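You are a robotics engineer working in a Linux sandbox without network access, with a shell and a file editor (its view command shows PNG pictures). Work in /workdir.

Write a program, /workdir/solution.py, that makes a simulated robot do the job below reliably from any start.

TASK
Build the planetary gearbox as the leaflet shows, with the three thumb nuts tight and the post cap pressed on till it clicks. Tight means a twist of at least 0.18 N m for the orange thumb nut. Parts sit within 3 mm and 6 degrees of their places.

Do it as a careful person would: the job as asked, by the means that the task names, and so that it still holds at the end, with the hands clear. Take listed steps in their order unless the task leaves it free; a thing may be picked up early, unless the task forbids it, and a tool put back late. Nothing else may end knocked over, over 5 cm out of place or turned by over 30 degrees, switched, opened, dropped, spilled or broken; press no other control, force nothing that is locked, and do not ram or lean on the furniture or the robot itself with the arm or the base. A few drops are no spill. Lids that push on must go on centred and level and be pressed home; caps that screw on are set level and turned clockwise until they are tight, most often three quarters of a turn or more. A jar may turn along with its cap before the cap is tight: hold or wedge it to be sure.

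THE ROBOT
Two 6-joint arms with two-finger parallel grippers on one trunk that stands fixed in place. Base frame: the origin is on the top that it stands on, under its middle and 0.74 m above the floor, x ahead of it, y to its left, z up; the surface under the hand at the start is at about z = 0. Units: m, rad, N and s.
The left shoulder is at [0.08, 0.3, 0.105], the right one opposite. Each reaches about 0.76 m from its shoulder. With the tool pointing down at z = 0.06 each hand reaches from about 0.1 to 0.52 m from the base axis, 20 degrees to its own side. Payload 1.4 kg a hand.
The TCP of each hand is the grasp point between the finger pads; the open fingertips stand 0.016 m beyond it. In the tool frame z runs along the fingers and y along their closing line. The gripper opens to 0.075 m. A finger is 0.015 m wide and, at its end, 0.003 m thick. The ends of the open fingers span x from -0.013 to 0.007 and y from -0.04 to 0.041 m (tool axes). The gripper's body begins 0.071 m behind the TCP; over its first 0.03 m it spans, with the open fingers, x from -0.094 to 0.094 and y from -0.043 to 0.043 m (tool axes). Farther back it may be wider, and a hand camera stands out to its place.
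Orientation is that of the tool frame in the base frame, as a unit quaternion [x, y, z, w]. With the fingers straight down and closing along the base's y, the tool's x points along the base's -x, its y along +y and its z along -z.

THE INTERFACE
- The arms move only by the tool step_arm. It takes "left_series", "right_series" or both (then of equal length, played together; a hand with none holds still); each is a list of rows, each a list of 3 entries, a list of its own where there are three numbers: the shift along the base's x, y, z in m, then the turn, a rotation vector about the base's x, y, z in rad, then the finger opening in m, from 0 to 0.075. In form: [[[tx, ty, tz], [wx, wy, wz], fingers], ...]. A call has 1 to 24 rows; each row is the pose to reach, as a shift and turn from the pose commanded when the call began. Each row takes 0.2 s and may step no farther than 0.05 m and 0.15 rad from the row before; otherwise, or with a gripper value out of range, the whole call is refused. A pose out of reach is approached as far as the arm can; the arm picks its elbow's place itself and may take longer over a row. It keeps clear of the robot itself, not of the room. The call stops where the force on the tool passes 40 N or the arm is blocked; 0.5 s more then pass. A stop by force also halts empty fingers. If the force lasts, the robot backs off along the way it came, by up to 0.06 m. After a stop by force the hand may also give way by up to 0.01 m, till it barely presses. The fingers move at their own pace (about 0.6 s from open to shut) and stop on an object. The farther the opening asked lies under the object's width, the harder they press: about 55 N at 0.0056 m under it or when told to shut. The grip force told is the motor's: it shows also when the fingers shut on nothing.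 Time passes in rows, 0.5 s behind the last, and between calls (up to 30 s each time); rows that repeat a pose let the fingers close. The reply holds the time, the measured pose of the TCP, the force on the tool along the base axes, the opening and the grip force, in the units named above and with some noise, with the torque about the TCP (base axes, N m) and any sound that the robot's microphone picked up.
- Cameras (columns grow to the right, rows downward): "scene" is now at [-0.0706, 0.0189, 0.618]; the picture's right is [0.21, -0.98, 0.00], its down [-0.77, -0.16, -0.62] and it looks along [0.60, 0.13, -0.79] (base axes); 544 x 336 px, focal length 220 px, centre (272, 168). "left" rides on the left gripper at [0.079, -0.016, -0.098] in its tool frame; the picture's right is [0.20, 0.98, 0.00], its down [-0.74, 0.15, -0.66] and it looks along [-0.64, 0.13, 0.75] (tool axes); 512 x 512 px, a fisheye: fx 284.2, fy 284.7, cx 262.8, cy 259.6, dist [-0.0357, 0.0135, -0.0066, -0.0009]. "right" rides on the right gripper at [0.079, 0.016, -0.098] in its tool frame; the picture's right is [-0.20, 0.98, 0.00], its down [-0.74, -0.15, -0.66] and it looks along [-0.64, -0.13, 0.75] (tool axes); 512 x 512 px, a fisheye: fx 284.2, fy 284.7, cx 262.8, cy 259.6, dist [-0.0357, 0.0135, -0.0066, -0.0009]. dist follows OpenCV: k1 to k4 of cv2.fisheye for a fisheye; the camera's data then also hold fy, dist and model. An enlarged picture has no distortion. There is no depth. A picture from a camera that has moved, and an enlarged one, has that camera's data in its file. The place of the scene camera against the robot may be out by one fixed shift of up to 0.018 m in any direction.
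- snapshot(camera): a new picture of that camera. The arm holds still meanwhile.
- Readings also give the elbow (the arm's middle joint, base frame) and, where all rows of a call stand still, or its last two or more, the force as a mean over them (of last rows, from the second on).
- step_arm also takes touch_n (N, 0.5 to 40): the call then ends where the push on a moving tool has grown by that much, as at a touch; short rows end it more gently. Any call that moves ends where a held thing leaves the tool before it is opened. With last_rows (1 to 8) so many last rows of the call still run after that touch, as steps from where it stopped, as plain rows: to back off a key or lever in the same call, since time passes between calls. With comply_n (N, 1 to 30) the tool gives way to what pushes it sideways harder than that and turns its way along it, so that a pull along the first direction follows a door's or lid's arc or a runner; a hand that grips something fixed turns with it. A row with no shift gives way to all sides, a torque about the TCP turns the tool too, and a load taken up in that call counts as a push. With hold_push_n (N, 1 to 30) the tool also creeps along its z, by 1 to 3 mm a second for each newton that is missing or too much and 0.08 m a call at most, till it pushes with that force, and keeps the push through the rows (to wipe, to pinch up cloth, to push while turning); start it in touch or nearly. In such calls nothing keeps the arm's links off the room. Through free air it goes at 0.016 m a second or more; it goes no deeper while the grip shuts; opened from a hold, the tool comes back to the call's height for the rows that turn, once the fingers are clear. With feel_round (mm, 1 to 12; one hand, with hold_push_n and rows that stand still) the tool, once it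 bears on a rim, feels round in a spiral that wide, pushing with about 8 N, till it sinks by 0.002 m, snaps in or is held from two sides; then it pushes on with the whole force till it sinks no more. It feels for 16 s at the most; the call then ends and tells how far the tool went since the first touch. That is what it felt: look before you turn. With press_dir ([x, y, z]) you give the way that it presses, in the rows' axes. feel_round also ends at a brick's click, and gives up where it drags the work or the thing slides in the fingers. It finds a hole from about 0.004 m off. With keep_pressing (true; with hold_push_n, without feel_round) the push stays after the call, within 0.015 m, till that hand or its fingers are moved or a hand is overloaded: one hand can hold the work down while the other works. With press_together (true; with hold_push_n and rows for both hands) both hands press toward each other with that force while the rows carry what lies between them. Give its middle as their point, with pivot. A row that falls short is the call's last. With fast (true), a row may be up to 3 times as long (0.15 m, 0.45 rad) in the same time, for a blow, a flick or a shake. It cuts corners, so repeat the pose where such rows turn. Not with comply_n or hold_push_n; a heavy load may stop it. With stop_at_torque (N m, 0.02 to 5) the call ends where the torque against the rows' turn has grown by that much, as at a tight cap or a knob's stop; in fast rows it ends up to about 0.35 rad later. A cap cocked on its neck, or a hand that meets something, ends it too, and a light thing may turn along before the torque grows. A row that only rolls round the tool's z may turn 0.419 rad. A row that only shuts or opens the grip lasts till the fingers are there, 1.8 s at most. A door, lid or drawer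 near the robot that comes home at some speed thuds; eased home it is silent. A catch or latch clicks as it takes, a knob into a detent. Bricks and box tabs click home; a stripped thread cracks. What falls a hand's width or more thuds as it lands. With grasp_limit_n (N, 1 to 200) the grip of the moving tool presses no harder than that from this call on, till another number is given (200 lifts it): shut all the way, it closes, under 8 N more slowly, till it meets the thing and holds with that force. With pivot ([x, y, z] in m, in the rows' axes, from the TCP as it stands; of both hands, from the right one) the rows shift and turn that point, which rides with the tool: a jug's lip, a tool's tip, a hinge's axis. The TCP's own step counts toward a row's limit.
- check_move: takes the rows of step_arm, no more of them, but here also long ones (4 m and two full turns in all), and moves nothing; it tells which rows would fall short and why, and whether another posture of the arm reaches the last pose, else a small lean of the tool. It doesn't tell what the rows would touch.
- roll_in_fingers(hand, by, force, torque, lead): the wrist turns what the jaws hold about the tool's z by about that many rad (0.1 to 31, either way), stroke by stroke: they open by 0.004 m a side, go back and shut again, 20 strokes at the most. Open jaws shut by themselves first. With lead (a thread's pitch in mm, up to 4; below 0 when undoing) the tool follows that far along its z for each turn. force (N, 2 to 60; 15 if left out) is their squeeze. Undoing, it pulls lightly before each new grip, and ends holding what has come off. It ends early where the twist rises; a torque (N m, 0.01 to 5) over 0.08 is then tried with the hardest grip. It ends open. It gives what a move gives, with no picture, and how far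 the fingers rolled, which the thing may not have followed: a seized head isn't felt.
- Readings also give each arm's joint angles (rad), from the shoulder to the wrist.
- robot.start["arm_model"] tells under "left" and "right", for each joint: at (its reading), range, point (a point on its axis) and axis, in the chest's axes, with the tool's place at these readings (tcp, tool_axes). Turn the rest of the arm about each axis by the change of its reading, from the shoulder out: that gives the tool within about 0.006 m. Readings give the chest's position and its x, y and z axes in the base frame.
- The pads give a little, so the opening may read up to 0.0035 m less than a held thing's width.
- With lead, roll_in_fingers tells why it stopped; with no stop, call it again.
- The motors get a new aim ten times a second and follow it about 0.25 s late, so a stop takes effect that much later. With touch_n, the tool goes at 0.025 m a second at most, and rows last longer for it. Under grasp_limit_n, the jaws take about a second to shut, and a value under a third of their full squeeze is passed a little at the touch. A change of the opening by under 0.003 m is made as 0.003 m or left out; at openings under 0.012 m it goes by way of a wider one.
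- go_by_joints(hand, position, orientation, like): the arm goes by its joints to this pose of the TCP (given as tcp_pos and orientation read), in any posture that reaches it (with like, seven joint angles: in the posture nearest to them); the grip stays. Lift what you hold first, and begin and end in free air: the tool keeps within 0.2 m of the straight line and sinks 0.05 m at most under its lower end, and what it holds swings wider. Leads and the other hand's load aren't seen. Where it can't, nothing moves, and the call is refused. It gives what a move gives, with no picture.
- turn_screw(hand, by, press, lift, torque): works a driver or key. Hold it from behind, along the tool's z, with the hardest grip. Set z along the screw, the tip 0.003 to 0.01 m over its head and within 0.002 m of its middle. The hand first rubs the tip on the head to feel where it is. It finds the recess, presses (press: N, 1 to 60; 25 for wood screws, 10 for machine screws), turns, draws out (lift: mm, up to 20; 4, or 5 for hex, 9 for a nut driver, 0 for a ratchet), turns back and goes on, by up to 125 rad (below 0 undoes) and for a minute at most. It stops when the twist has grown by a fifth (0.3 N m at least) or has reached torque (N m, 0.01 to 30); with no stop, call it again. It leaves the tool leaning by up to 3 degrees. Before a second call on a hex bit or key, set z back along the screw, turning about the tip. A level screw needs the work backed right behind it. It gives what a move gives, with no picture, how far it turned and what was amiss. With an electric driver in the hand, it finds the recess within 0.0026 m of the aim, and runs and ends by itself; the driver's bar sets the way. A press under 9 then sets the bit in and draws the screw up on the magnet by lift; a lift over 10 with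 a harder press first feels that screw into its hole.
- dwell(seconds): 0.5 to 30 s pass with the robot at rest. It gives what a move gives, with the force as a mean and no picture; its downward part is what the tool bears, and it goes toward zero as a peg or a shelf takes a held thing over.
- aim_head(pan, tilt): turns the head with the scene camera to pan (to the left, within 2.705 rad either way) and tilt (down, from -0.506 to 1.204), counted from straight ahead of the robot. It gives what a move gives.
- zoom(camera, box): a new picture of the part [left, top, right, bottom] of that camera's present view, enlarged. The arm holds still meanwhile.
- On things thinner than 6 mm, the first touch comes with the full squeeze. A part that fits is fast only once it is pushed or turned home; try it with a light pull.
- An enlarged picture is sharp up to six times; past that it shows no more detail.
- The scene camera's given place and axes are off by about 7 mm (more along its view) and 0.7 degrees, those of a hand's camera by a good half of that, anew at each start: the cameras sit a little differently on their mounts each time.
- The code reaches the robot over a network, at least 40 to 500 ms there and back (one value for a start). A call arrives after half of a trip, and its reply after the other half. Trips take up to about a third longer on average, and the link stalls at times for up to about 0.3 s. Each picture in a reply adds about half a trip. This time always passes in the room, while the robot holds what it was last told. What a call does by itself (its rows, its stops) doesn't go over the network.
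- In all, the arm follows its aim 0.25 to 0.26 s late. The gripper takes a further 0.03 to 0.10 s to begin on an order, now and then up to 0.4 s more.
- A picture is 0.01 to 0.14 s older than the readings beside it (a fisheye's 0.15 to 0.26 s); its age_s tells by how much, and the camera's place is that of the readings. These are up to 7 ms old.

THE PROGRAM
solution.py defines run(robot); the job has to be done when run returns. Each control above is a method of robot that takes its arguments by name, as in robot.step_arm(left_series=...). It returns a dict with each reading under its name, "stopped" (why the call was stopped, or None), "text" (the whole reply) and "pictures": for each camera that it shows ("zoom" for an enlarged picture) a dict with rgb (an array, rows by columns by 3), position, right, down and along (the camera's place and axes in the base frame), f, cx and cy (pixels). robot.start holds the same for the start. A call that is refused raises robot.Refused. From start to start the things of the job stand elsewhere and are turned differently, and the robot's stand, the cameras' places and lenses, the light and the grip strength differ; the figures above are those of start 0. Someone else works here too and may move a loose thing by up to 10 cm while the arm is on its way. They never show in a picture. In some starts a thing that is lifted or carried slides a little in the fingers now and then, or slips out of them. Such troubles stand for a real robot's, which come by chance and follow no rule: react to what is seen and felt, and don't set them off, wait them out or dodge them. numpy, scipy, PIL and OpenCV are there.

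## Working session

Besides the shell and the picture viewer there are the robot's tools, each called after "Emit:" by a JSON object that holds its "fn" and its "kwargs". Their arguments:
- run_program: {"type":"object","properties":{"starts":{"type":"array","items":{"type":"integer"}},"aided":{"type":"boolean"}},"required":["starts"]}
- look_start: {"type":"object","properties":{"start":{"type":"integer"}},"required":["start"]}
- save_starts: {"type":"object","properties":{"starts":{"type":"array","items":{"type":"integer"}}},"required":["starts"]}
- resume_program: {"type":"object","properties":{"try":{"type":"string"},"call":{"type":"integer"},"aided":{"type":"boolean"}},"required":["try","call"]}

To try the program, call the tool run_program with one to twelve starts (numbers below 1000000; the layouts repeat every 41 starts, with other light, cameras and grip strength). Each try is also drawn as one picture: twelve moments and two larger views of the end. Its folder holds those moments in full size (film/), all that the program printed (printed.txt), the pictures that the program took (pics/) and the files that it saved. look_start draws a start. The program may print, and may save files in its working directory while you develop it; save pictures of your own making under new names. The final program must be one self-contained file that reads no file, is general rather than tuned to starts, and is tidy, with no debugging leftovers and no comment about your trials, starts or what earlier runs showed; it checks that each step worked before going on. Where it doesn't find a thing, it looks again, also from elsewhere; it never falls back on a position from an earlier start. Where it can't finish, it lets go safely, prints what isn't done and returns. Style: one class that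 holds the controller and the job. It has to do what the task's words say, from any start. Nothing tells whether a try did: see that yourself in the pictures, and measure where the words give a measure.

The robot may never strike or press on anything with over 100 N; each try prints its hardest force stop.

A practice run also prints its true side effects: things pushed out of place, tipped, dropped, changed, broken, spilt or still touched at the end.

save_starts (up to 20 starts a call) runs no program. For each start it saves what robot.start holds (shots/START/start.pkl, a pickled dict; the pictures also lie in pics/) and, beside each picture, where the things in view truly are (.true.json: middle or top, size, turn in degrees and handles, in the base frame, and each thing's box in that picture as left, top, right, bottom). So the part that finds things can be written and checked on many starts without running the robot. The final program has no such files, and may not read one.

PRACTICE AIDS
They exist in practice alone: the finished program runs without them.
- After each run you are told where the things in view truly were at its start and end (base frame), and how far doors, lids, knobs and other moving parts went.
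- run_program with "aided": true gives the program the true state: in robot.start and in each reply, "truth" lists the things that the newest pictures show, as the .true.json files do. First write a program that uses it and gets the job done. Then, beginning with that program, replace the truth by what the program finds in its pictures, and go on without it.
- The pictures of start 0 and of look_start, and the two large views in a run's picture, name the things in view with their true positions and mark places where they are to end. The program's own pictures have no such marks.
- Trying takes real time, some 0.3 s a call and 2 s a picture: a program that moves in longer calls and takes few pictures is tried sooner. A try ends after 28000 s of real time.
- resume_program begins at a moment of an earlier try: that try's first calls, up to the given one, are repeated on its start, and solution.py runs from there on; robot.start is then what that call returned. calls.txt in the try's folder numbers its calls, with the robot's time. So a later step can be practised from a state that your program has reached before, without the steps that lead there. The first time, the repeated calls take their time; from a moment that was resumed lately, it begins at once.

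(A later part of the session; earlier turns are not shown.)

```bash
cd /workdir; ls; wc -l src/*.py
```

```text
data
dev
pics
runs
shots
solution.py
src
start0
   112 src/a_math.py
   119 src/b_shape.py
    77 src/c_parts.py
   125 src/d_fit.py
    89 src/e_arm.py
   192 src/f_grid.py
    72 src/g_room.py
    89 src/h_find.py
   133 src/i_kinds.py
   160 src/p_class.py
   164 src/q_travel.py
   125 src/r_look.py
   116 src/s_plan.py
   257 src/t_move.py
    84 src/u_fix.py
   161 src/v_job.py
  2075 total
```

```bash
cd /workdir; cat src/a_math.py src/b_shape.py src/c_parts.py
```

```text
import re
from contextlib import suppress
from itertools import product
from types import SimpleNamespace

import cv2
import numpy as np
from scipy.optimize import least_squares
from scipy.spatial.transform import Rotation

MM, FULL = 0.001, 2 * np.pi
UP = np.array([0.0, 0.0, 1.0])


# ---------------------------------------------------------------- poses and cameras

def turn(vector):
    """Rotation matrix of a rotation vector."""
    return cv2.Rodrigues(np.asarray(vector, float).reshape(3, 1))[0]


def turn_vector(matrix):
    return Rotation.from_matrix(matrix[:3, :3]).as_rotvec()


def pose(position=(0, 0, 0), rotation=None):
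    result = np.eye(4)
    result[:3, 3] = position
    if rotation is not None:
        result[:3, :3] = rotation
    return result


def upright(x, y, z=0.0, yaw=0.0):
    return pose((x, y, z), turn((0, 0, yaw)))


def inverse(frame):
    return pose(-frame[:3, :3].T @ frame[:3, 3], frame[:3, :3].T)


def apply(frame, points):
    return np.asarray(points) @ frame[:3, :3].T + frame[:3, 3]


def nudged(frame, step):
    """The frame shifted by step[:3] and turned about its own origin by step[3:], in outer axes."""
    return pose(frame[:3, 3] + step[:3], turn(step[3:]) @ frame[:3, :3])


def difference(goal, frame):
    """The step that nudges frame onto goal."""
    return np.r_[goal[:3, 3] - frame[:3, 3], turn_vector(goal[:3, :3] @ frame[:3, :3].T)]


def yaw_of(frame):
    return np.arctan2(frame[1, 0] - frame[0, 1], frame[0, 0] + frame[1, 1])


def tilt_of(frame):
    return np.arccos(np.clip(frame[2, 2], -1, 1))


def on_its_side(frame):
    return 0.1 < tilt_of(frame) < 3


def wrapped(angle, period=FULL):
    return (angle + period / 2) % period - period / 2


def unit(vectors):
    return vectors / (np.linalg.norm(vectors, axis=-1, keepdims=True) + 1e-12)


def camera_pose(picture):
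    axes = np.array([picture['right'], picture['down'], picture['along']]).T
    return pose(picture['position'], Rotation.from_matrix(axes).as_matrix())


def project(picture, points):
    """Array coordinates (column, row) of points that are given in the camera's frame."""
    flat, depth = points[..., :2], points[..., 2:]
    centre = np.array([picture['cx'], picture['cy']]) - 0.5
    if picture.get('model') != 'fisheye':
        return picture['f'] * flat / np.maximum(depth, 1e-3) + centre
    radius = np.linalg.norm(flat, axis=-1, keepdims=True) + 1e-12
    angle = np.arctan2(radius, depth)
    bent = angle * np.polyval([*picture['dist'][::-1], 1], angle ** 2)
    return flat / radius * bent * [picture['f'], picture['fy']] + centre


def rays(picture, pixels):
    """Unit rays in the camera's frame through array coordinates."""
    flat = np.asarray(pixels, float) + 0.5 - [picture['cx'], picture['cy']]
    flat = flat / [picture['f'], picture.get('fy', picture['f'])]
    if picture.get('model') != 'fisheye':
        return unit(np.concatenate([flat, np.ones_like(flat[..., :1])], -1))
    bent = angle = np.linalg.norm(flat, axis=-1, keepdims=True) + 1e-12
    for _ in range(6):
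        angle = bent / np.polyval([*picture['dist'][::-1], 1], angle ** 2)
    return np.concatenate([flat / bent * np.sin(angle), np.cos(angle)], -1)


def sample(image, pixels):
    """Bilinear samples of an image at an array of (column, row) pairs."""
    grid = pixels.astype(np.float32).reshape(-1, 2)
    count = len(grid)
    grid = np.concatenate([grid, np.zeros((-count % 256 or 256, 2), np.float32)]).reshape(-1, 256, 2)
    values = cv2.remap(image, grid, None, cv2.INTER_LINEAR, borderMode=cv2.BORDER_REPLICATE)
    return values.reshape(-1, *image.shape[2:])[:count].reshape(*pixels.shape[:-1], *image.shape[2:])


# ---------------------------------------------------------------- solids
# A loft is a stack of closed outlines (levels by corners by x, y, z), from the bottom up, in mm.

def polar(radius, angle):
    return np.stack(np.broadcast_arrays(radius * np.cos(angle), radius * np.sin(angle)), -1)


def stacked(levels):
    return np.array([np.c_[outline, np.full(len(outline), z)] for outline, z in levels])


def prism(outline, bottom, top):
    return stacked([(outline, bottom), (outline, top)])


def turned(profile, at=(0, 0), sides=48):
    """A round loft from (radius, height) pairs."""
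    angles = np.arange(sides) * 2 * np.pi / sides
    return stacked([(polar(radius, angles) + at, z) for radius, z in profile])


def toothed(count, flank, phase=0.0):
    """Outline of a wheel whose teeth have the flank [(radius, half width), ...], from the inside out."""
    radii, halves = np.array(flank, float).T
    angles = np.arcsin(halves / radii)
    one = np.r_[-angles, angles[::-1]] + phase
    return np.concatenate([polar(np.r_[radii, radii[::-1]], one + k * 2 * np.pi / count) for k in range(count)])


def spoked(count, hub, half, end, length, phase=0.0):
    """Outline of a hub with flat spokes that end in discs."""
    root, neck = np.arcsin(half / hub), np.pi - np.arcsin(min(half / end, 1))
    if end <= half:
        neck = np.pi / 2
    spoke = np.concatenate([polar(end, np.linspace(-neck, neck, 21)) + (length, 0),
                            polar(hub, np.linspace(root, 2 * np.pi / count - root, 3 + 36 // count))])
    return np.concatenate([spoke @ turn((0, 0, phase + k * 2 * np.pi / count))[:2, :2].T for k in range(count)])


def boxed(left, right, near, far, corner=0.0):
    """Outline of a rectangle, with rounded corners if a radius is given."""
    middles = [(right - corner, far - corner), (left + corner, far - corner),
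               (left + corner, near + corner), (right - corner, near + corner)]
    steps = np.linspace(0, 1, 7 if corner else 1)
    return np.concatenate([polar(corner, (k + steps) * np.pi / 2) + middle for k, middle in enumerate(middles)])


def loft_edges(loft, sign):
    """Ends and the two face normals of all edges of a loft; sign is -1 for a hole."""
    onward = np.roll(loft, -1, axis=1)
    sides = sign * unit(np.cross(onward[1:] - loft[:-1], loft[1:] - onward[:-1]))
    cap = np.broadcast_to(UP, (1, *loft.shape[1:]))
    faces = np.concatenate([-cap, sides, cap])
    level = (loft, onward, faces[:-1], faces[1:])
    rising = (loft[:-1], loft[1:], sides, np.roll(sides, 1, axis=1))
    return [np.concatenate([a.reshape(-1, 3), b.reshape(-1, 3)]) for a, b in zip(level, rising)]


def make_model(solids, holes=(), spacing=0.7, cell=0.5):
    """Edge samples (for fitting), voxels (for sight lines) and skin points (for clearance), in m."""
    lofts = [(loft, 1) for loft in solids] + [(loft, -1) for loft in holes]
    start, end, first, second = map(np.concatenate, zip(*[loft_edges(*item) for item in lofts]))
    length = np.linalg.norm(end - start, axis=1)
    marks = np.arange(spacing / 2, length.sum(), spacing)
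    edge = np.searchsorted(np.cumsum(length), marks)
    share = (1 - (np.cumsum(length)[edge] - marks) / length[edge])[:, None]
    points = start[edge] * (1 - share) + end[edge] * share
    low = points.min(0) - 2 * cell
    size = np.ceil((points.max(0) - low) / cell).astype(int) + 3
    voxels = np.zeros(size[::-1], np.uint8)
    for loft, sign in lofts:
        heights = loft[:, 0, 2]
        for layer in range(size[2]):
            z = low[2] + layer * cell
            if heights[0] - (sign < 0) * cell <= z <= heights[-1] + (sign < 0) * cell:
                k = np.clip(np.searchsorted(heights, z), 1, len(heights) - 1)
                part = np.clip((z - heights[k - 1]) / (heights[k] - heights[k - 1] + 1e-9), 0, 1)
                outline = loft[k - 1, :, :2] * (1 - part) + loft[k, :, :2] * part
                corners = np.round((outline - low[:2]) / cell * 16).astype(np.int32)
                cv2.fillPoly(voxels[layer], [corners], int(sign > 0), shift=4)
    core = np.array([cv2.erode(layer, np.ones((3, 3), np.uint8)) for layer in voxels]) > 0
    inner = core & np.roll(core, 1, 0) & np.roll(core, -1, 0)
    skin = np.argwhere((voxels > 0) & ~inner)[:, ::-1] * cell + low
    return SimpleNamespace(
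        points=points * MM, along=unit(end - start)[edge], first=first[edge], second=second[edge],
        crease=np.sum(first * second, 1)[edge] < 0.88, voxels=core, low=low * MM, cell=cell * MM,
        high=(low + (size - 1) * cell) * MM, skin=thinned(skin * MM, 0.7 * MM))


def thinned(points, spacing):
    """One point of each cube of that size."""
    cubes = np.floor((points - points.min(0)) / spacing).astype(np.int64)
    return points[np.unique(cubes @ [1, 1 << 20, 1 << 40], return_index=True)[1]]


def filled(model, points):
    """Whether points in the model's frame lie in its material."""
    index = np.rint((points - model.low) / model.cell).astype(int)
    index = np.clip(index, 0, np.array(model.voxels.shape[::-1]) - 1)
    return model.voxels[index[..., 2], index[..., 1], index[..., 0]]


def hidden_by(model, points, eye):
    """Whether the model blocks the lines from points to the eye, all in the model's frame."""
    way = unit(eye - points)
    bounds = (np.stack([model.low, model.high])[:, None] - points) / np.where(np.abs(way) < 1e-9, 1e-9, way)
    enter = np.maximum(bounds.min(0).max(1), 1.2 * MM)
    leave = np.minimum(bounds.max(0).min(1), np.linalg.norm(eye - points, axis=1))
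    hidden = np.zeros(len(points), bool)
    stride = 2 * model.cell
    while True:
        todo = np.flatnonzero((enter < leave) & ~hidden)
        if not len(todo):
            return hidden
        steps = enter[todo, None] + stride * np.arange(16)
        hidden[todo] = filled(model, points[todo, None] + way[todo, None] * steps[..., None]).any(1)
        enter[todo] += 16 * stride



# ---------------------------------------------------------------- the parts of the kit (mm, standing upright)

THIRDS = np.radians([90, 210, 330])
STUDS, PINS = polar(62.2, THIRDS), polar(30.1, THIRDS + np.pi)
POST_TOP, STUD_TOP, PIN_TOP = 89.0, 78.0, 30.7


def rod(radius, bottom, top, chamfer=0.0, at=(0, 0)):
    tip = [(radius, top - chamfer), (radius - chamfer, top)] if chamfer else [(radius, top)]
    return turned([(radius, bottom), *tip], at, 24 if radius < 6 else 48 if radius < 20 else 96)


def gear(flank, bevelled, phase=0.0):
    middle, end = toothed(12, flank, phase), toothed(12, bevelled, phase)
    return stacked([(end, 0), (middle, 1.6), (middle, 12.4), (end, 14)])


def part_shapes():
    """The solids and the holes of each kind of part."""
    gaps = toothed(36, [(43.5, 2.9), (45.2, 2.35), (48.0, 1.25)])
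    wide_gaps = toothed(36, [(43.7, 3.15), (45.2, 2.9), (48.0, 1.8)])
    lobes = [toothed(14, [(12.2 - less, 2.3), (12.6 - less, 1.7), (12.95 - less, 0.6)]) for less in (0, 0.6)]
    return {
        'base': ([prism(boxed(-70.2, 70.2, -58.2, 76.2, 7.5), 0, 10), rod(4.8, 10, POST_TOP, 1.6),
                  *[rod(2.75, 10, STUD_TOP, 0.85, at) for at in STUDS]], []),
        'bearing': ([turned([(13.9, 0), (15, 1.1), (15, 7.9), (13.9, 9), (12.2, 9), (12.19, 8.7), (8.01, 8.7), (8, 9)])],
                    [turned([(5.95, 0), (5.05, 0.9), (5.05, 8.1), (5.95, 9)])]),
        'carrier': ([prism(spoked(3, 14, 8, 8, 30.1, -np.pi / 2), 0, 7.5),
                     *[rod(4, 7.5, PIN_TOP, 1.6, at) for at in PINS]], [rod(5.2, 0, 7.5)]),
        'ring': ([rod(56.2, 17.3, 30.7, 0.6), *[rod(8.45, 0, 48, 0.6, at) for at in STUDS]],
                 [stacked([(gaps, 17.3), (gaps, 29.3), (wide_gaps, 30.7)]),
                  *[rod(3.35, 0, 48, 0, at) for at in STUDS]]),
        'planet': ([gear([(12.4, 1.86), (14.55, 1.98), (17.05, 0.74)], [(11.9, 0.92), (14.55, 0.48), (15.8, 0.21)]),
                    rod(9.07, 14, 27, 0.63)], [turned([(4.3, 0), (4.3, 26.4), (4.9, 27)])]),
        'sun': ([gear([(12.2, 1.57), (14.1, 2.06), (17.05, 0.73)], [(11.7, 0.8), (14.1, 0.5), (15.85, 0.2)], np.pi / 12),
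                 rod(11.67, 14, 41, 0.7), prism(boxed(-8.1, 8.1, -8.1, 8.1), 41, 50)], [rod(5.1, 0, 50)]),
        'cover': ([prism(spoked(3, 21, 8, 9.5, 62.2, np.pi / 2), 0, 8)],
                  [rod(12.25, 0, 8), *[rod(3.45, 0, 8, 0, at) for at in STUDS]]),
        'nut': ([rod(6, 0, 5.5), stacked([(lobes[0], 5.5), (lobes[0], 15.4), (lobes[1], 16)]), rod(4.35, 15.99, 16.01),
                 rod(4.35, -0.01, 0.01)], [rod(3.3, -0.01, 16.01)]),
        'crank': ([prism(spoked(1, 15.5, 7, 7.5, 35), 0, 10), rod(7.5, 10, 36, 2, (35, 0))],
                  [prism(boxed(-8.45, 8.45, -8.45, 8.45), 0, 10)]),
        'cap': ([turned([(9.6, 0), (10, 0.4), (10, 9.2), (9.5, 10.15), (10, 11.1), (10, 13.5), (8.5, 15)])],
                [rod(5.2, 0, 10)]),
    }


# ---------------------------------------------------------------- the gripper (mm, tool frame)

def finger_shape(grown=0.0):
    """The finger on the side of +y, its pad at y = 0."""
    sections = [(-71, -94, 4, 25), (-57, -94, 4, 25), (-45, -61, 3.3, 21), (-28, -41.5, 2.4, 14),
                (-14, -29.5, 1.6, 8.3), (0, -18, 0.9, 5.7), (15.5 + grown, -4.5, 0, 3)]
    return stacked([(boxed(back - grown, 7 + grown, inner - grown, outer + grown), z)
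                    for z, back, inner, outer in sections])


def hull_points(model, fine, coarse):
    return np.concatenate([thinned(model.points, fine), thinned(model.skin, coarse)])


def make_gripper():
    """Points on a finger and on the rest of the hand, and both fingers a little enlarged, as they block the view."""
    finger = make_model([finger_shape()], cell=1.0)
    body = make_model([prism(boxed(-94, 8, -44, 44), -92, -63), prism(boxed(-15, 80, -24, 24), -128, -114),
                       prism(boxed(73, 107, -33, 33), -131, -96), rod(33, -190, -92, 0, (-44, 0))], cell=2.0)
    grown = finger_shape(2.0)
    return SimpleNamespace(
        finger=hull_points(finger, 2.5 * MM, 6 * MM), body=hull_points(body, 7 * MM, 9 * MM),
        blockers=[make_model([loft], cell=1.0) for loft in (grown, grown[:, ::-1] * [1, -1, 1])])


def hand_points(gripper, opening):
    finger = gripper.finger + (0, opening / 2, 0)
    return np.concatenate([finger, finger * [1, -1, 1], gripper.body])
```

```bash
cd /workdir; cat src/d_fit.py src/e_arm.py src/f_grid.py
```

```text
# ---------------------------------------------------------------- fitting a model to pictures
# A view is a picture with the pose of its camera; a body is a model with a pose.

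def make_view(picture, frame):
    shades = np.sqrt(picture['rgb'].astype(np.float32) + 8)
    red, green, blue = cv2.split(shades)
    tones = cv2.merge([(red + green + blue) / 3, 1.3 * (red - green), 1.3 * ((red + green) / 2 - blue)])
    return SimpleNamespace(picture=picture, frame=frame, tones=tones, size=np.array(tones.shape[1::-1]), blurs={})


def blurred(view, sigma):
    if sigma not in view.blurs:
        view.blurs[sigma] = cv2.GaussianBlur(view.tones, (0, 0), sigma)
    return view.blurs[sigma]


def pixels_of(view, points):
    return project(view.picture, apply(inverse(view.frame), points))


def in_view(view, points, margin=4):
    local = apply(inverse(view.frame), points)
    pixels = project(view.picture, local)
    return (local[..., 2] > 0.02) & np.all((pixels > margin) & (pixels < view.size - margin), -1)


def unhidden(view, points, bodies):
    free = np.ones(len(points), bool)
    for model, frame in bodies:
        back = inverse(frame)
        free[free] = ~hidden_by(model, apply(back, points[free]), apply(back, view.frame[:3, 3]))
    return free


def visible_edges(view, model, frame, others=(), most=900):
    """Indices of the model's edge samples that show in the view, and which of them lie on its outline."""
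    sight = apply(inverse(frame), view.frame[:3, 3]) - model.points
    first, second = np.sum(model.first * sight, 1) > 0, np.sum(model.second * sight, 1) > 0
    index = np.flatnonzero((first != second) | (model.crease & first))
    index = index[in_view(view, apply(frame, model.points[index]))]
    index = index[np.linspace(0, len(index) - 1, min(len(index), 2 * most)).astype(int)]
    lifted = model.points[index] + 0.3 * MM * unit(model.first[index] + model.second[index])
    index = index[unhidden(view, apply(frame, lifted), [(model, frame), *others])]
    index = index[np.linspace(0, len(index) - 1, min(len(index), most)).astype(int)]
    return index, first[index] != second[index]


def edge_lines(view, model, frame, index):
    """Points, pixels and unit normals in the picture of some edge samples."""
    points = apply(frame, model.points[index])
    pixels = pixels_of(view, points)
    along = unit(pixels_of(view, points + 0.1 * MM * model.along[index] @ frame[:3, :3].T) - pixels)
    return points, pixels, along[:, ::-1] * [1, -1]


def find_edges(view, pixels, normals, reach):
    """For each line, the offset along its normal to the likeliest edge within reach pixels, and its weight."""
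    stride = max(1.0, reach / 6)
    image = blurred(view, round(0.8 * stride, 1))
    offsets = np.arange(-8, 9) * stride * 0.75
    across = pixels[:, None] + normals[:, None] * offsets[:, None]
    aside = normals[:, None, ::-1] * [1, -1] * 1.5 * stride
    profile = sum(sample(image, across + k * aside) for k in (-1, 0, 1)) / 3
    slope = np.linalg.norm(profile[:, 2:] - profile[:, :-2], axis=2)
    before, middle, after = slope[:, :-2], slope[:, 1:-1], slope[:, 2:]
    shift = 0.5 * (after - before) / np.maximum(2 * middle - before - after, 1e-6)
    where = offsets[2:-2] + np.clip(shift, -0.5, 0.5) * stride * 0.75
    strength = ((middle >= before) & (middle > after)) * middle ** 2 / (middle ** 2 + 0.35 ** 2)
    best = np.argmax(strength * np.exp(-2 * (where / reach) ** 2), 1)
    rows = np.arange(len(pixels))
    return where[rows, best], strength[rows, best]


def slide(view, model, frames, others, reach, axes=np.eye(3)[:2]):
    """Try some poses at all shifts along two axes. Returns the pose that has the most edges on the picture's edges."""
    steps = np.arange(-reach, reach + 1e-6, max(0.6 * MM, reach / 20))
    shifts = np.stack(np.meshgrid(steps, steps), -1).reshape(-1, 2) @ axes
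    middle = apply(frames[0], model.points.mean(0))
    moves = pixels_of(view, middle + shifts) - pixels_of(view, middle)
    sigma = round(float(np.clip(0.45 * np.linalg.norm(moves[1] - moves[0]), 1, 4)), 1)
    x, y = (cv2.Sobel(blurred(view, sigma), -1, *order) * sigma / 4 for order in ((1, 0), (0, 1)))
    xx, xy, yy = (x * x).sum(2), (x * y).sum(2), (y * y).sum(2)
    field = cv2.merge([xx - yy, 2 * xy]) / (xx + yy + 0.3 ** 2)[..., None]
    best = (-np.inf, frames[0])
    for frame in frames:
        index, _ = visible_edges(view, model, frame, others, 260)
        if len(index) >= 10:
            _, pixels, normals = edge_lines(view, model, frame, index)
            doubled = polar(1, 2 * np.arctan2(normals[:, 1], normals[:, 0]))
            scores = np.einsum('spk,pk->s', sample(field, pixels + moves[:, None]), doubled) / (len(index) + 20)
            best = max(best, (scores.max(), pose(shifts[np.argmax(scores)]) @ frame), key=lambda option: option[0])
    return best


def fit_pose(views, model, frame, doubt, others=(), reaches=(12, 8, 5, 3, 2, 2), prior=None):
    """Refine a pose by the edges in the views. doubt holds the six deviations of the prior pose.

    Returns the pose and the share of the model's edges that the pictures confirm."""
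    prior = frame if prior is None else prior
    firmness = 1 / np.maximum(np.asarray(doubt, float), 1e-6) ** 2
    confirmed = 0.0
    for stage, reach in enumerate(reaches):
        if stage % 2 == 0:
            chosen = [visible_edges(view, model, frame, others) for view in views]
        for _ in range(2):
            matrix, vector = np.diag(firmness), firmness * difference(prior, frame)
            hits = []
            for view, (index, outline) in zip(views, chosen):
                if len(index) < 10:
                    continue
                points, pixels, normals = edge_lines(view, model, frame, index)
                offset, strength = find_edges(view, pixels, normals, reach)
                slopes = np.stack([np.sum((pixels_of(view, points + 1e-5 * axis) - pixels) * normals, 1) / 1e-5
                                   for axis in np.eye(3)], 1)
                jacobian = np.c_[slopes, np.cross(points - frame[:3, 3], slopes)]
                weight = strength * np.where(outline, 1, 0.6) / (1 + (offset / (0.35 * reach)) ** 2) ** 2
                weight = weight * 0.4 / reach ** 2
                matrix = matrix + jacobian.T @ (jacobian * weight[:, None])
                vector = vector + jacobian.T @ (weight * offset)
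                hits.append(strength * (np.abs(offset) < 1.5))
            frame = nudged(frame, np.linalg.solve(matrix, vector))
            confirmed = np.concatenate(hits).mean() if hits else 0.0
    return frame, confirmed


# ---------------------------------------------------------------- arm kinematics
# Joint angles: turn of the foot, shoulder, elbow, wrist pitch, wrist side, roll; alike for both arms.

OPEN, STIFFNESS = 0.075, 3500.0
JOINT_PLAY = np.array([0.0018, 0.0035, 0.003, 0.0065, 0.007, 0.008])
JOINT_WEIGHT = np.array([1.0, 1.5, 1.5, 1.0, 1.0, 0.6])
MOST_MISS = np.r_[[1.5 * MM] * 3, [0.015] * 3]
PARKED = np.array([0.0, -0.5, 1.25, 0.9, 0.0, 0.0])


def read_pose(reply, side):
    return pose(reply[side + '_tcp_pos'], Rotation.from_quat(reply[side + '_orientation']).as_matrix())


def arm_geometry(start, side):
    """Link lengths and joint limits from the robot's own model of an arm."""
    model, real = start['arm_model'][side], [0, 1, 3, 4, 5, 6]
    points = np.array(model['point'])[real] + start['chest position']
    axes, at = unit(np.array(model['axis'])[real]), np.array(model['at'])[real]
    tool = np.array(model['tool_axes'])
    tcp = np.array(model['tcp']) + start['chest position']
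    signs = np.sign([axes[0, 2], 1, 1, 1, axes[4] @ tool[0], axes[5] @ tool[2]])
    wrist = points[4] + axes[4] * ((points[5] - points[4]) @ axes[4])
    upper, fore = points[2] - points[1], points[3] - points[2]
    bend = np.arccos(unit(upper) @ unit(fore)) - at[2]
    limits = (np.array(model['range'])[real] - [[0], [0], [-bend], [bend], [np.pi / 2], [0]]) * signs[:, None]
    return SimpleNamespace(
        foot=np.r_[points[0, :2], points[1, 2]], shoulder=np.linalg.norm((points[1] - points[0])[:2]),
        upper=np.linalg.norm(upper), fore=np.linalg.norm(fore), wrist=np.linalg.norm(wrist - points[3]),
        hand=tool @ (tcp - wrist), low=limits.min(1), high=limits.max(1),
        camera=inverse(read_pose(start, side)) @ camera_pose(start['pictures'][side]))


def link_frames(arm, angles):
    """Frames at the shoulder, the elbow, the wrist's pitch joint, the wrist's centre and the TCP."""
    frame = pose(arm.foot, turn((0, 0, angles[0]))) @ pose((arm.shoulder, 0, 0), turn((0, angles[1], 0)))
    frames = [frame]
    for shift, rotation in (((0, 0, arm.upper), turn((0, angles[2], 0))), ((0, 0, arm.fore), turn((0, angles[3], 0))),
                            ((0, 0, arm.wrist), turn((angles[4], 0, 0)) @ turn((0, 0, angles[5]))), (arm.hand, None)):
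        frames.append(frames[-1] @ pose(shift, rotation))
    return frames


def forward(arm, angles):
    return link_frames(arm, angles)[-1]


def backward(arm, tool):
    """Joint angles for a pose of the TCP, or None where the links are too short."""
    wrist = tool[:3, 3] - tool[:3, :3] @ arm.hand - arm.foot
    heading = np.arctan2(wrist[1], wrist[0])
    local = turn((0, 0, -heading)) @ tool[:3, :3]
    pitch = np.arctan2(local[0, 2], local[2, 2]) % (2 * np.pi)
    out = np.hypot(wrist[0], wrist[1]) - arm.shoulder - arm.wrist * np.sin(pitch)
    rise = wrist[2] - arm.wrist * np.cos(pitch)
    cosine = (out ** 2 + rise ** 2 - arm.upper ** 2 - arm.fore ** 2) / (2 * arm.upper * arm.fore)
    if abs(cosine) > 1:
        return None
    elbow = np.arccos(cosine)
    shoulder = np.arctan2(out, rise) - np.arctan2(arm.fore * np.sin(elbow), arm.upper + arm.fore * cosine)
    return np.array([heading, shoulder, elbow, pitch - shoulder - elbow,
                     -np.arcsin(local[1, 2]), np.arctan2(local[1, 0], local[1, 1])])


def jacobian(shape, angles, point):
    """How a point that rides with the tool shifts and turns with each joint."""
    frames = [true_tool(shape, angles + 1e-5 * joint) @ pose(point) for joint in np.eye(7, 6)]
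    return np.array([difference(frame, frames[6]) / 1e-5 for frame in frames[:6]]).T


def hand_pose(position, yaw, tilt):
    """The fingers point down, tilted away from the camera's side toward the heading yaw."""
    return pose(position, turn((0, 0, yaw)) @ turn((0, np.pi - tilt, 0)))


def zoom_box(picture, point, half):
    """The box of a hand camera's picture whose enlargement shows that much round a point of the camera's frame."""
    depth = max(point[2], 0.3 * np.linalg.norm(point))
    centre, half = point[:2] / depth, min(half * np.linalg.norm(point) / depth ** 2, 0.8)
    size, wanted = np.array(picture['rgb'].shape[1::-1]), np.r_[centre - half, centre + half]
    box = np.tile(project(picture, np.r_[centre, 1.0]), 2) + [-20, -20, 20, 20]
    for _ in range(30):
        corners = rays(picture, box[[[0, 1], [2, 1], [0, 3], [2, 3]]] - 0.5)
        corners = corners[:, :2] / np.maximum(corners[:, 2:], 0.1)
        box += (wanted - np.r_[corners.min(0), corners.max(0)]) * picture['f'] * 0.6 / (1 + 1.5 * np.max(wanted ** 2))
        box = np.clip(box, [0, 0, 20, 20], np.r_[size - 20, size])
        box[2:] = np.maximum(box[2:], box[:2] + 20)
    return [round(float(edge), 1) for edge in box]


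# ---------------------------------------------------------------- the cutting mat as a measuring grid

GRID_PITCH, GRID_BOLD, GRID_HEIGHT, MAT_LENGTH = 0.01, 5, 0.55 * MM, 0.62


def log_colours(picture, blur):
    return np.log(cv2.GaussianBlur(picture['rgb'].astype(np.float32), (0, 0), blur) + 4)


def mat_tint(picture, frame):
    """The logarithm of the blue mat's colour in a picture, or None if it hardly shows."""
    pixels = np.mgrid[:picture['rgb'].shape[1]:3, :picture['rgb'].shape[0]:3].reshape(2, -1).T
    x, y, _ = on_plane(frame, rays(picture, pixels)).T
    shades = log_colours(picture, 2)[pixels[:, 1], pixels[:, 0]]
    blueness = shades[:, 2] - shades[:, 0]
    likely = (x > 0.15) & (x < 0.47) & (np.abs(y) < 0.4) & (blueness > -0.02) & (blueness < 0.62) & (shades[:, 1] > 4)
    if likely.sum() < 300:
        return None
    return np.median(shades[likely & (blueness > np.percentile(blueness[likely], 80) - 0.1)], 0)


def mat_pixels(picture, tint):
    shades = log_colours(picture, 2) - tint
    blueness = shades[..., 2] - shades[..., 0]
    return (blueness > -0.12) & (blueness < 0.25) & (shades[..., 1] > -0.8)


def mat_edges(views, tint):
    """The near, far and left edge of the mat and its right end, by the votes of some views; None if it is not found."""
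    xs, ys = np.arange(0.0, 0.7, 0.003), np.arange(-0.4, 0.9, 0.003)
    ground = np.stack(np.broadcast_arrays(xs[:, None], ys, 0.0), -1)
    votes, seen = np.zeros((2, len(xs), len(ys)))
    for view in views:
        shown = in_view(view, ground)
        if view.picture.get('model') == 'fisheye':
            shown &= in_clear_view(apply(inverse(view.frame), ground), 0.55)
        votes += shown * sample(mat_pixels(view.picture, tint).astype(np.float32), pixels_of(view, ground))
        seen += shown
    middle = np.abs(ys) < 0.33
    rows = votes[:, middle].sum(1) / (seen[:, middle].sum(1) + 20) > 0.3
    columns = votes[rows].sum(0) / (seen[rows].sum(0) + 20) > 0.3
    if rows.sum() < 60 or not columns.any():
        return None
    left = ys[columns].max()
    return SimpleNamespace(near=xs[rows].min(), far=xs[rows].max(), left=left, right=left - MAT_LENGTH)


def in_clear_view(points, farthest):
    """Whether points in a hand camera's frame are near enough and show ahead of the fingers."""
    return (unit(points)[..., 2] > 0.7) & (points[..., 1] < 0.05 * points[..., 2]) & (np.linalg.norm(points, axis=-1) < farthest)


def grid_ridges(picture, tint):
    """Pixels on the mat's pale lines, with the lines' normals and strengths."""
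    shade = cv2.GaussianBlur(picture['rgb'][..., :2].astype(np.float32).sum(2), (0, 0), 1)
    x, y = cv2.Sobel(shade, -1, 1, 0) / 8, cv2.Sobel(shade, -1, 0, 1) / 8
    xx, yy, xy = (cv2.Sobel(shade, -1, *order) / 4 for order in ((2, 0), (0, 2), (1, 1)))
    spread = np.hypot((xx - yy) / 2, xy)
    across, along = spread - (xx + yy) / 2, spread + (xx + yy) / 2
    normals = polar(1, np.arctan2(2 * xy, xx - yy) / 2 + np.pi / 2)
    shift = (x * normals[..., 0] + y * normals[..., 1]) / np.maximum(across, 1e-3)
    on_mat = cv2.erode(mat_pixels(picture, tint).astype(np.uint8), np.ones((7, 7))) > 0
    found = on_mat & (across > 2) & (np.abs(along) < 0.3 * across) & (np.abs(shift) < 0.5)
    return np.argwhere(found)[:, ::-1] + normals[found] * shift[found, None], normals[found], across[found]


def on_plane(frame, directions, height=0.0):
    """Where rays of a camera meet a level plane."""
    ways = directions @ frame[:3, :3].T
    return frame[:3, 3] + ways * (height - frame[2, 3]) / np.minimum(ways[..., 2:], -0.02)


def level_by_lines(frame, planes, weights, widths):
    """Turn a camera so that each line's plane of sight holds the x or the y axis. Also tells which."""
    for width in [*widths, None]:
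        normals = planes @ frame[:3, :3].T
        runs = np.argmin(np.abs(normals[:, :2]), 1)
        misses = np.abs(normals[:, :2]).min(1) * np.sign(normals[np.arange(len(runs)), runs])
        if width is None:
            return frame, runs, np.abs(misses) < 0.12
        slopes = np.cross(normals, np.eye(3)[runs])
        weighted = slopes * (weights * np.exp(-(misses / width) ** 2))[:, None]
        frame = nudged(frame, np.r_[0, 0, 0, -np.linalg.solve(weighted.T @ slopes + np.eye(3), weighted.T @ misses)])


def camera_by_grid(picture, frame, span, askew=False):
    """The camera's pose by the grid between two values of y, up to whole bold squares; None if too little shows."""
    tint = mat_tint(picture, frame)
    if tint is None:
        return None
    pixels, normals, strength = grid_ridges(picture, tint)
    sight, beside = rays(picture, pixels), rays(picture, pixels + normals)
    ground = on_plane(frame, sight)
    use = ((sight @ frame[2, :3]) < -0.4) & (ground[:, 1] > span[0]) & (ground[:, 1] < span[1])
    if use.sum() < 800:
        return None
    sight, beside, strength = sight[use], beside[use], strength[use]
    planes = unit(np.cross(sight, rays(picture, pixels + normals[:, ::-1] * [-1, 1])[use]))
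    widths = np.repeat([0.2, 0.1, 0.06, 0.04, 0.04], 3) if askew else []
    frame, runs, use = level_by_lines(frame, planes, np.minimum(strength, 8), widths)
    sight, beside, strength, axis = sight[use], beside[use], strength[use], 1 - runs[use]
    rows = np.arange(len(axis))
    slant = (on_plane(frame, sight) - frame[:3, 3])[:, :2] / frame[2, 3]
    apart = np.linalg.norm(slant - np.median(slant, 0), axis=1)
    heights = frame[2, 3] + np.arange(-0.04, 0.04, 0.0004)
    waves = np.exp(2j * np.pi / GRID_PITCH * np.outer(heights, slant[rows, axis]) - (apart / 0.35) ** 2)
    waves = np.stack([waves[:, axis == k].sum(1) for k in (0, 1)], 1)
    best = np.argmax(np.abs(waves).sum(1))
    phase = wrapped(-np.angle(waves[best]) / (2 * np.pi) * GRID_PITCH - frame[:2, 3], GRID_PITCH)
    frame = nudged(frame, np.r_[phase, heights[best] + GRID_HEIGHT - frame[2, 3], 0, 0, 0])
    for radius in np.repeat([0.3, 0.5, 0.8, 1.2, 3, 3], 3):
        ground = on_plane(frame, sight, GRID_HEIGHT)
        pixel = np.abs(on_plane(frame, beside, GRID_HEIGHT) - ground)[rows, axis] + 1e-5
        misses = wrapped(ground[rows, axis], GRID_PITCH) / pixel
        reach = ground - frame[:3, 3]
        slopes = np.eye(3)[axis] - UP * (reach[rows, axis] / reach[:, 2])[:, None]
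        slopes = np.c_[slopes, np.cross(reach, slopes)] / pixel[:, None]
        use = (apart < radius) & (pixel < 0.0017)
        weighted = slopes * (use / (1 + (misses / 0.4) ** 2))[:, None]
        frame = nudged(frame, -np.linalg.solve(weighted.T @ slopes + 1e3 * np.eye(6), weighted.T @ misses))
    if min(np.sum(use & (axis == k)) for k in (0, 1)) < 200 or np.mean(np.abs(misses[use]) < 0.5) < 0.7:
        return None
    number = np.rint(ground[rows, axis] / GRID_PITCH).astype(int) % GRID_BOLD
    for k in (0, 1):
        lines = use & (axis == k)
        bold = np.bincount(number[lines], strength[lines], GRID_BOLD) / (np.bincount(number[lines], None, GRID_BOLD) + 9)
        frame[k, 3] -= wrapped(np.argmax(bold), GRID_BOLD) * GRID_PITCH
    return frame


# ---------------------------------------------------------------- an arm's true pose
# Its errors: joint offsets (6), joint gains (6), shift and lean of the foot (6), camera mount (6), wrist length (1).

ERROR_DOUBT = np.r_[0.02, 0.03, 0.03, 0.06, 0.04, 0.04, 0.003, 0.005, 0.005, 0.005, 0.008, 0.005,
                    0.05, 0.05, 0.01, 0.02, 0.03, 1e-5, 0.003, 0.003, 0.006, 0.01, 0.01, 0.01, 0.002]
USUAL_ANGLES = np.array([0.0, 0.3, 1.5, 1.1, 0.0, 0.0])


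def corrected(arm, errors):
    """The arm as it truly is."""
    shape = SimpleNamespace(**{**vars(arm), 'wrist': arm.wrist + errors[24]})
    shape.offset, shape.gain = errors[:6] - errors[6:12] * USUAL_ANGLES, 1 + errors[6:12]
    shape.stand = pose(arm.foot + errors[12:15], turn(errors[15:18])) @ pose(-arm.foot)
    shape.camera = arm.camera @ pose(errors[18:21], turn(errors[21:24]))
    shape.errors = errors
    return shape


def true_tool(shape, angles):
    return shape.stand @ forward(shape, angles * shape.gain + shape.offset)


def angles_for(shape, tool, margin=0.04):
    """The readings at which the tool truly has this pose, or None if they are not within the limits."""
    angles = backward(shape, inverse(shape.stand) @ tool)
    if angles is None:
        return None
    angles = (angles - shape.offset) / shape.gain
    return angles if joint_room(shape, angles) > margin else None


def joint_room(shape, angles):
    """How far the nearest joint is from its limit or the elbow from being stretched."""
    return min(np.min(angles - shape.low), np.min(shape.high - angles), angles[2] - 0.25)


def fit_errors(arm, sightings, errors):
    """Errors that explain pairs of readings and camera poses by the grid, and the median miss in mm."""
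    def misses(scaled, period=GRID_PITCH * GRID_BOLD):
        shape = corrected(arm, scaled * ERROR_DOUBT)
        back = inverse(shape.camera)
        steps = np.array([difference(seen @ back, true_tool(shape, angles)) for angles, seen in sightings])
        if period:
            steps[:, :2] = wrapped(steps[:, :2], period)
        return steps

    def solve(scaled, scale):
        def residuals(values):
            steps = misses(values) / scale
            return np.r_[(steps / (1 + np.sum(steps ** 2, 1, keepdims=True) / 20) ** 0.4).ravel(), values]
        return least_squares(residuals, scaled, max_nfev=25).x

    scaled = errors / ERROR_DOUBT
    if not errors.any():
        scaled = solve(scaled, np.array([1e3, 1e3, 0.002, 0.006, 0.006, 0.006]))
        waves = np.exp(2j * np.pi * misses(scaled)[:, :2] / (GRID_PITCH * GRID_BOLD)).mean(0)
        scaled[12:14] += np.angle(waves) / (2 * np.pi) * GRID_PITCH * GRID_BOLD / ERROR_DOUBT[12:14]
        scaled = solve(scaled, np.array([0.002, 0.002, 0.001, 0.004, 0.004, 0.004]))
    scaled = solve(scaled, np.array([0.0005, 0.0005, 0.0003, 0.0015, 0.0015, 0.002]))
    return scaled * ERROR_DOUBT, np.median(np.linalg.norm(misses(scaled)[:, :3], axis=1)) / MM
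```

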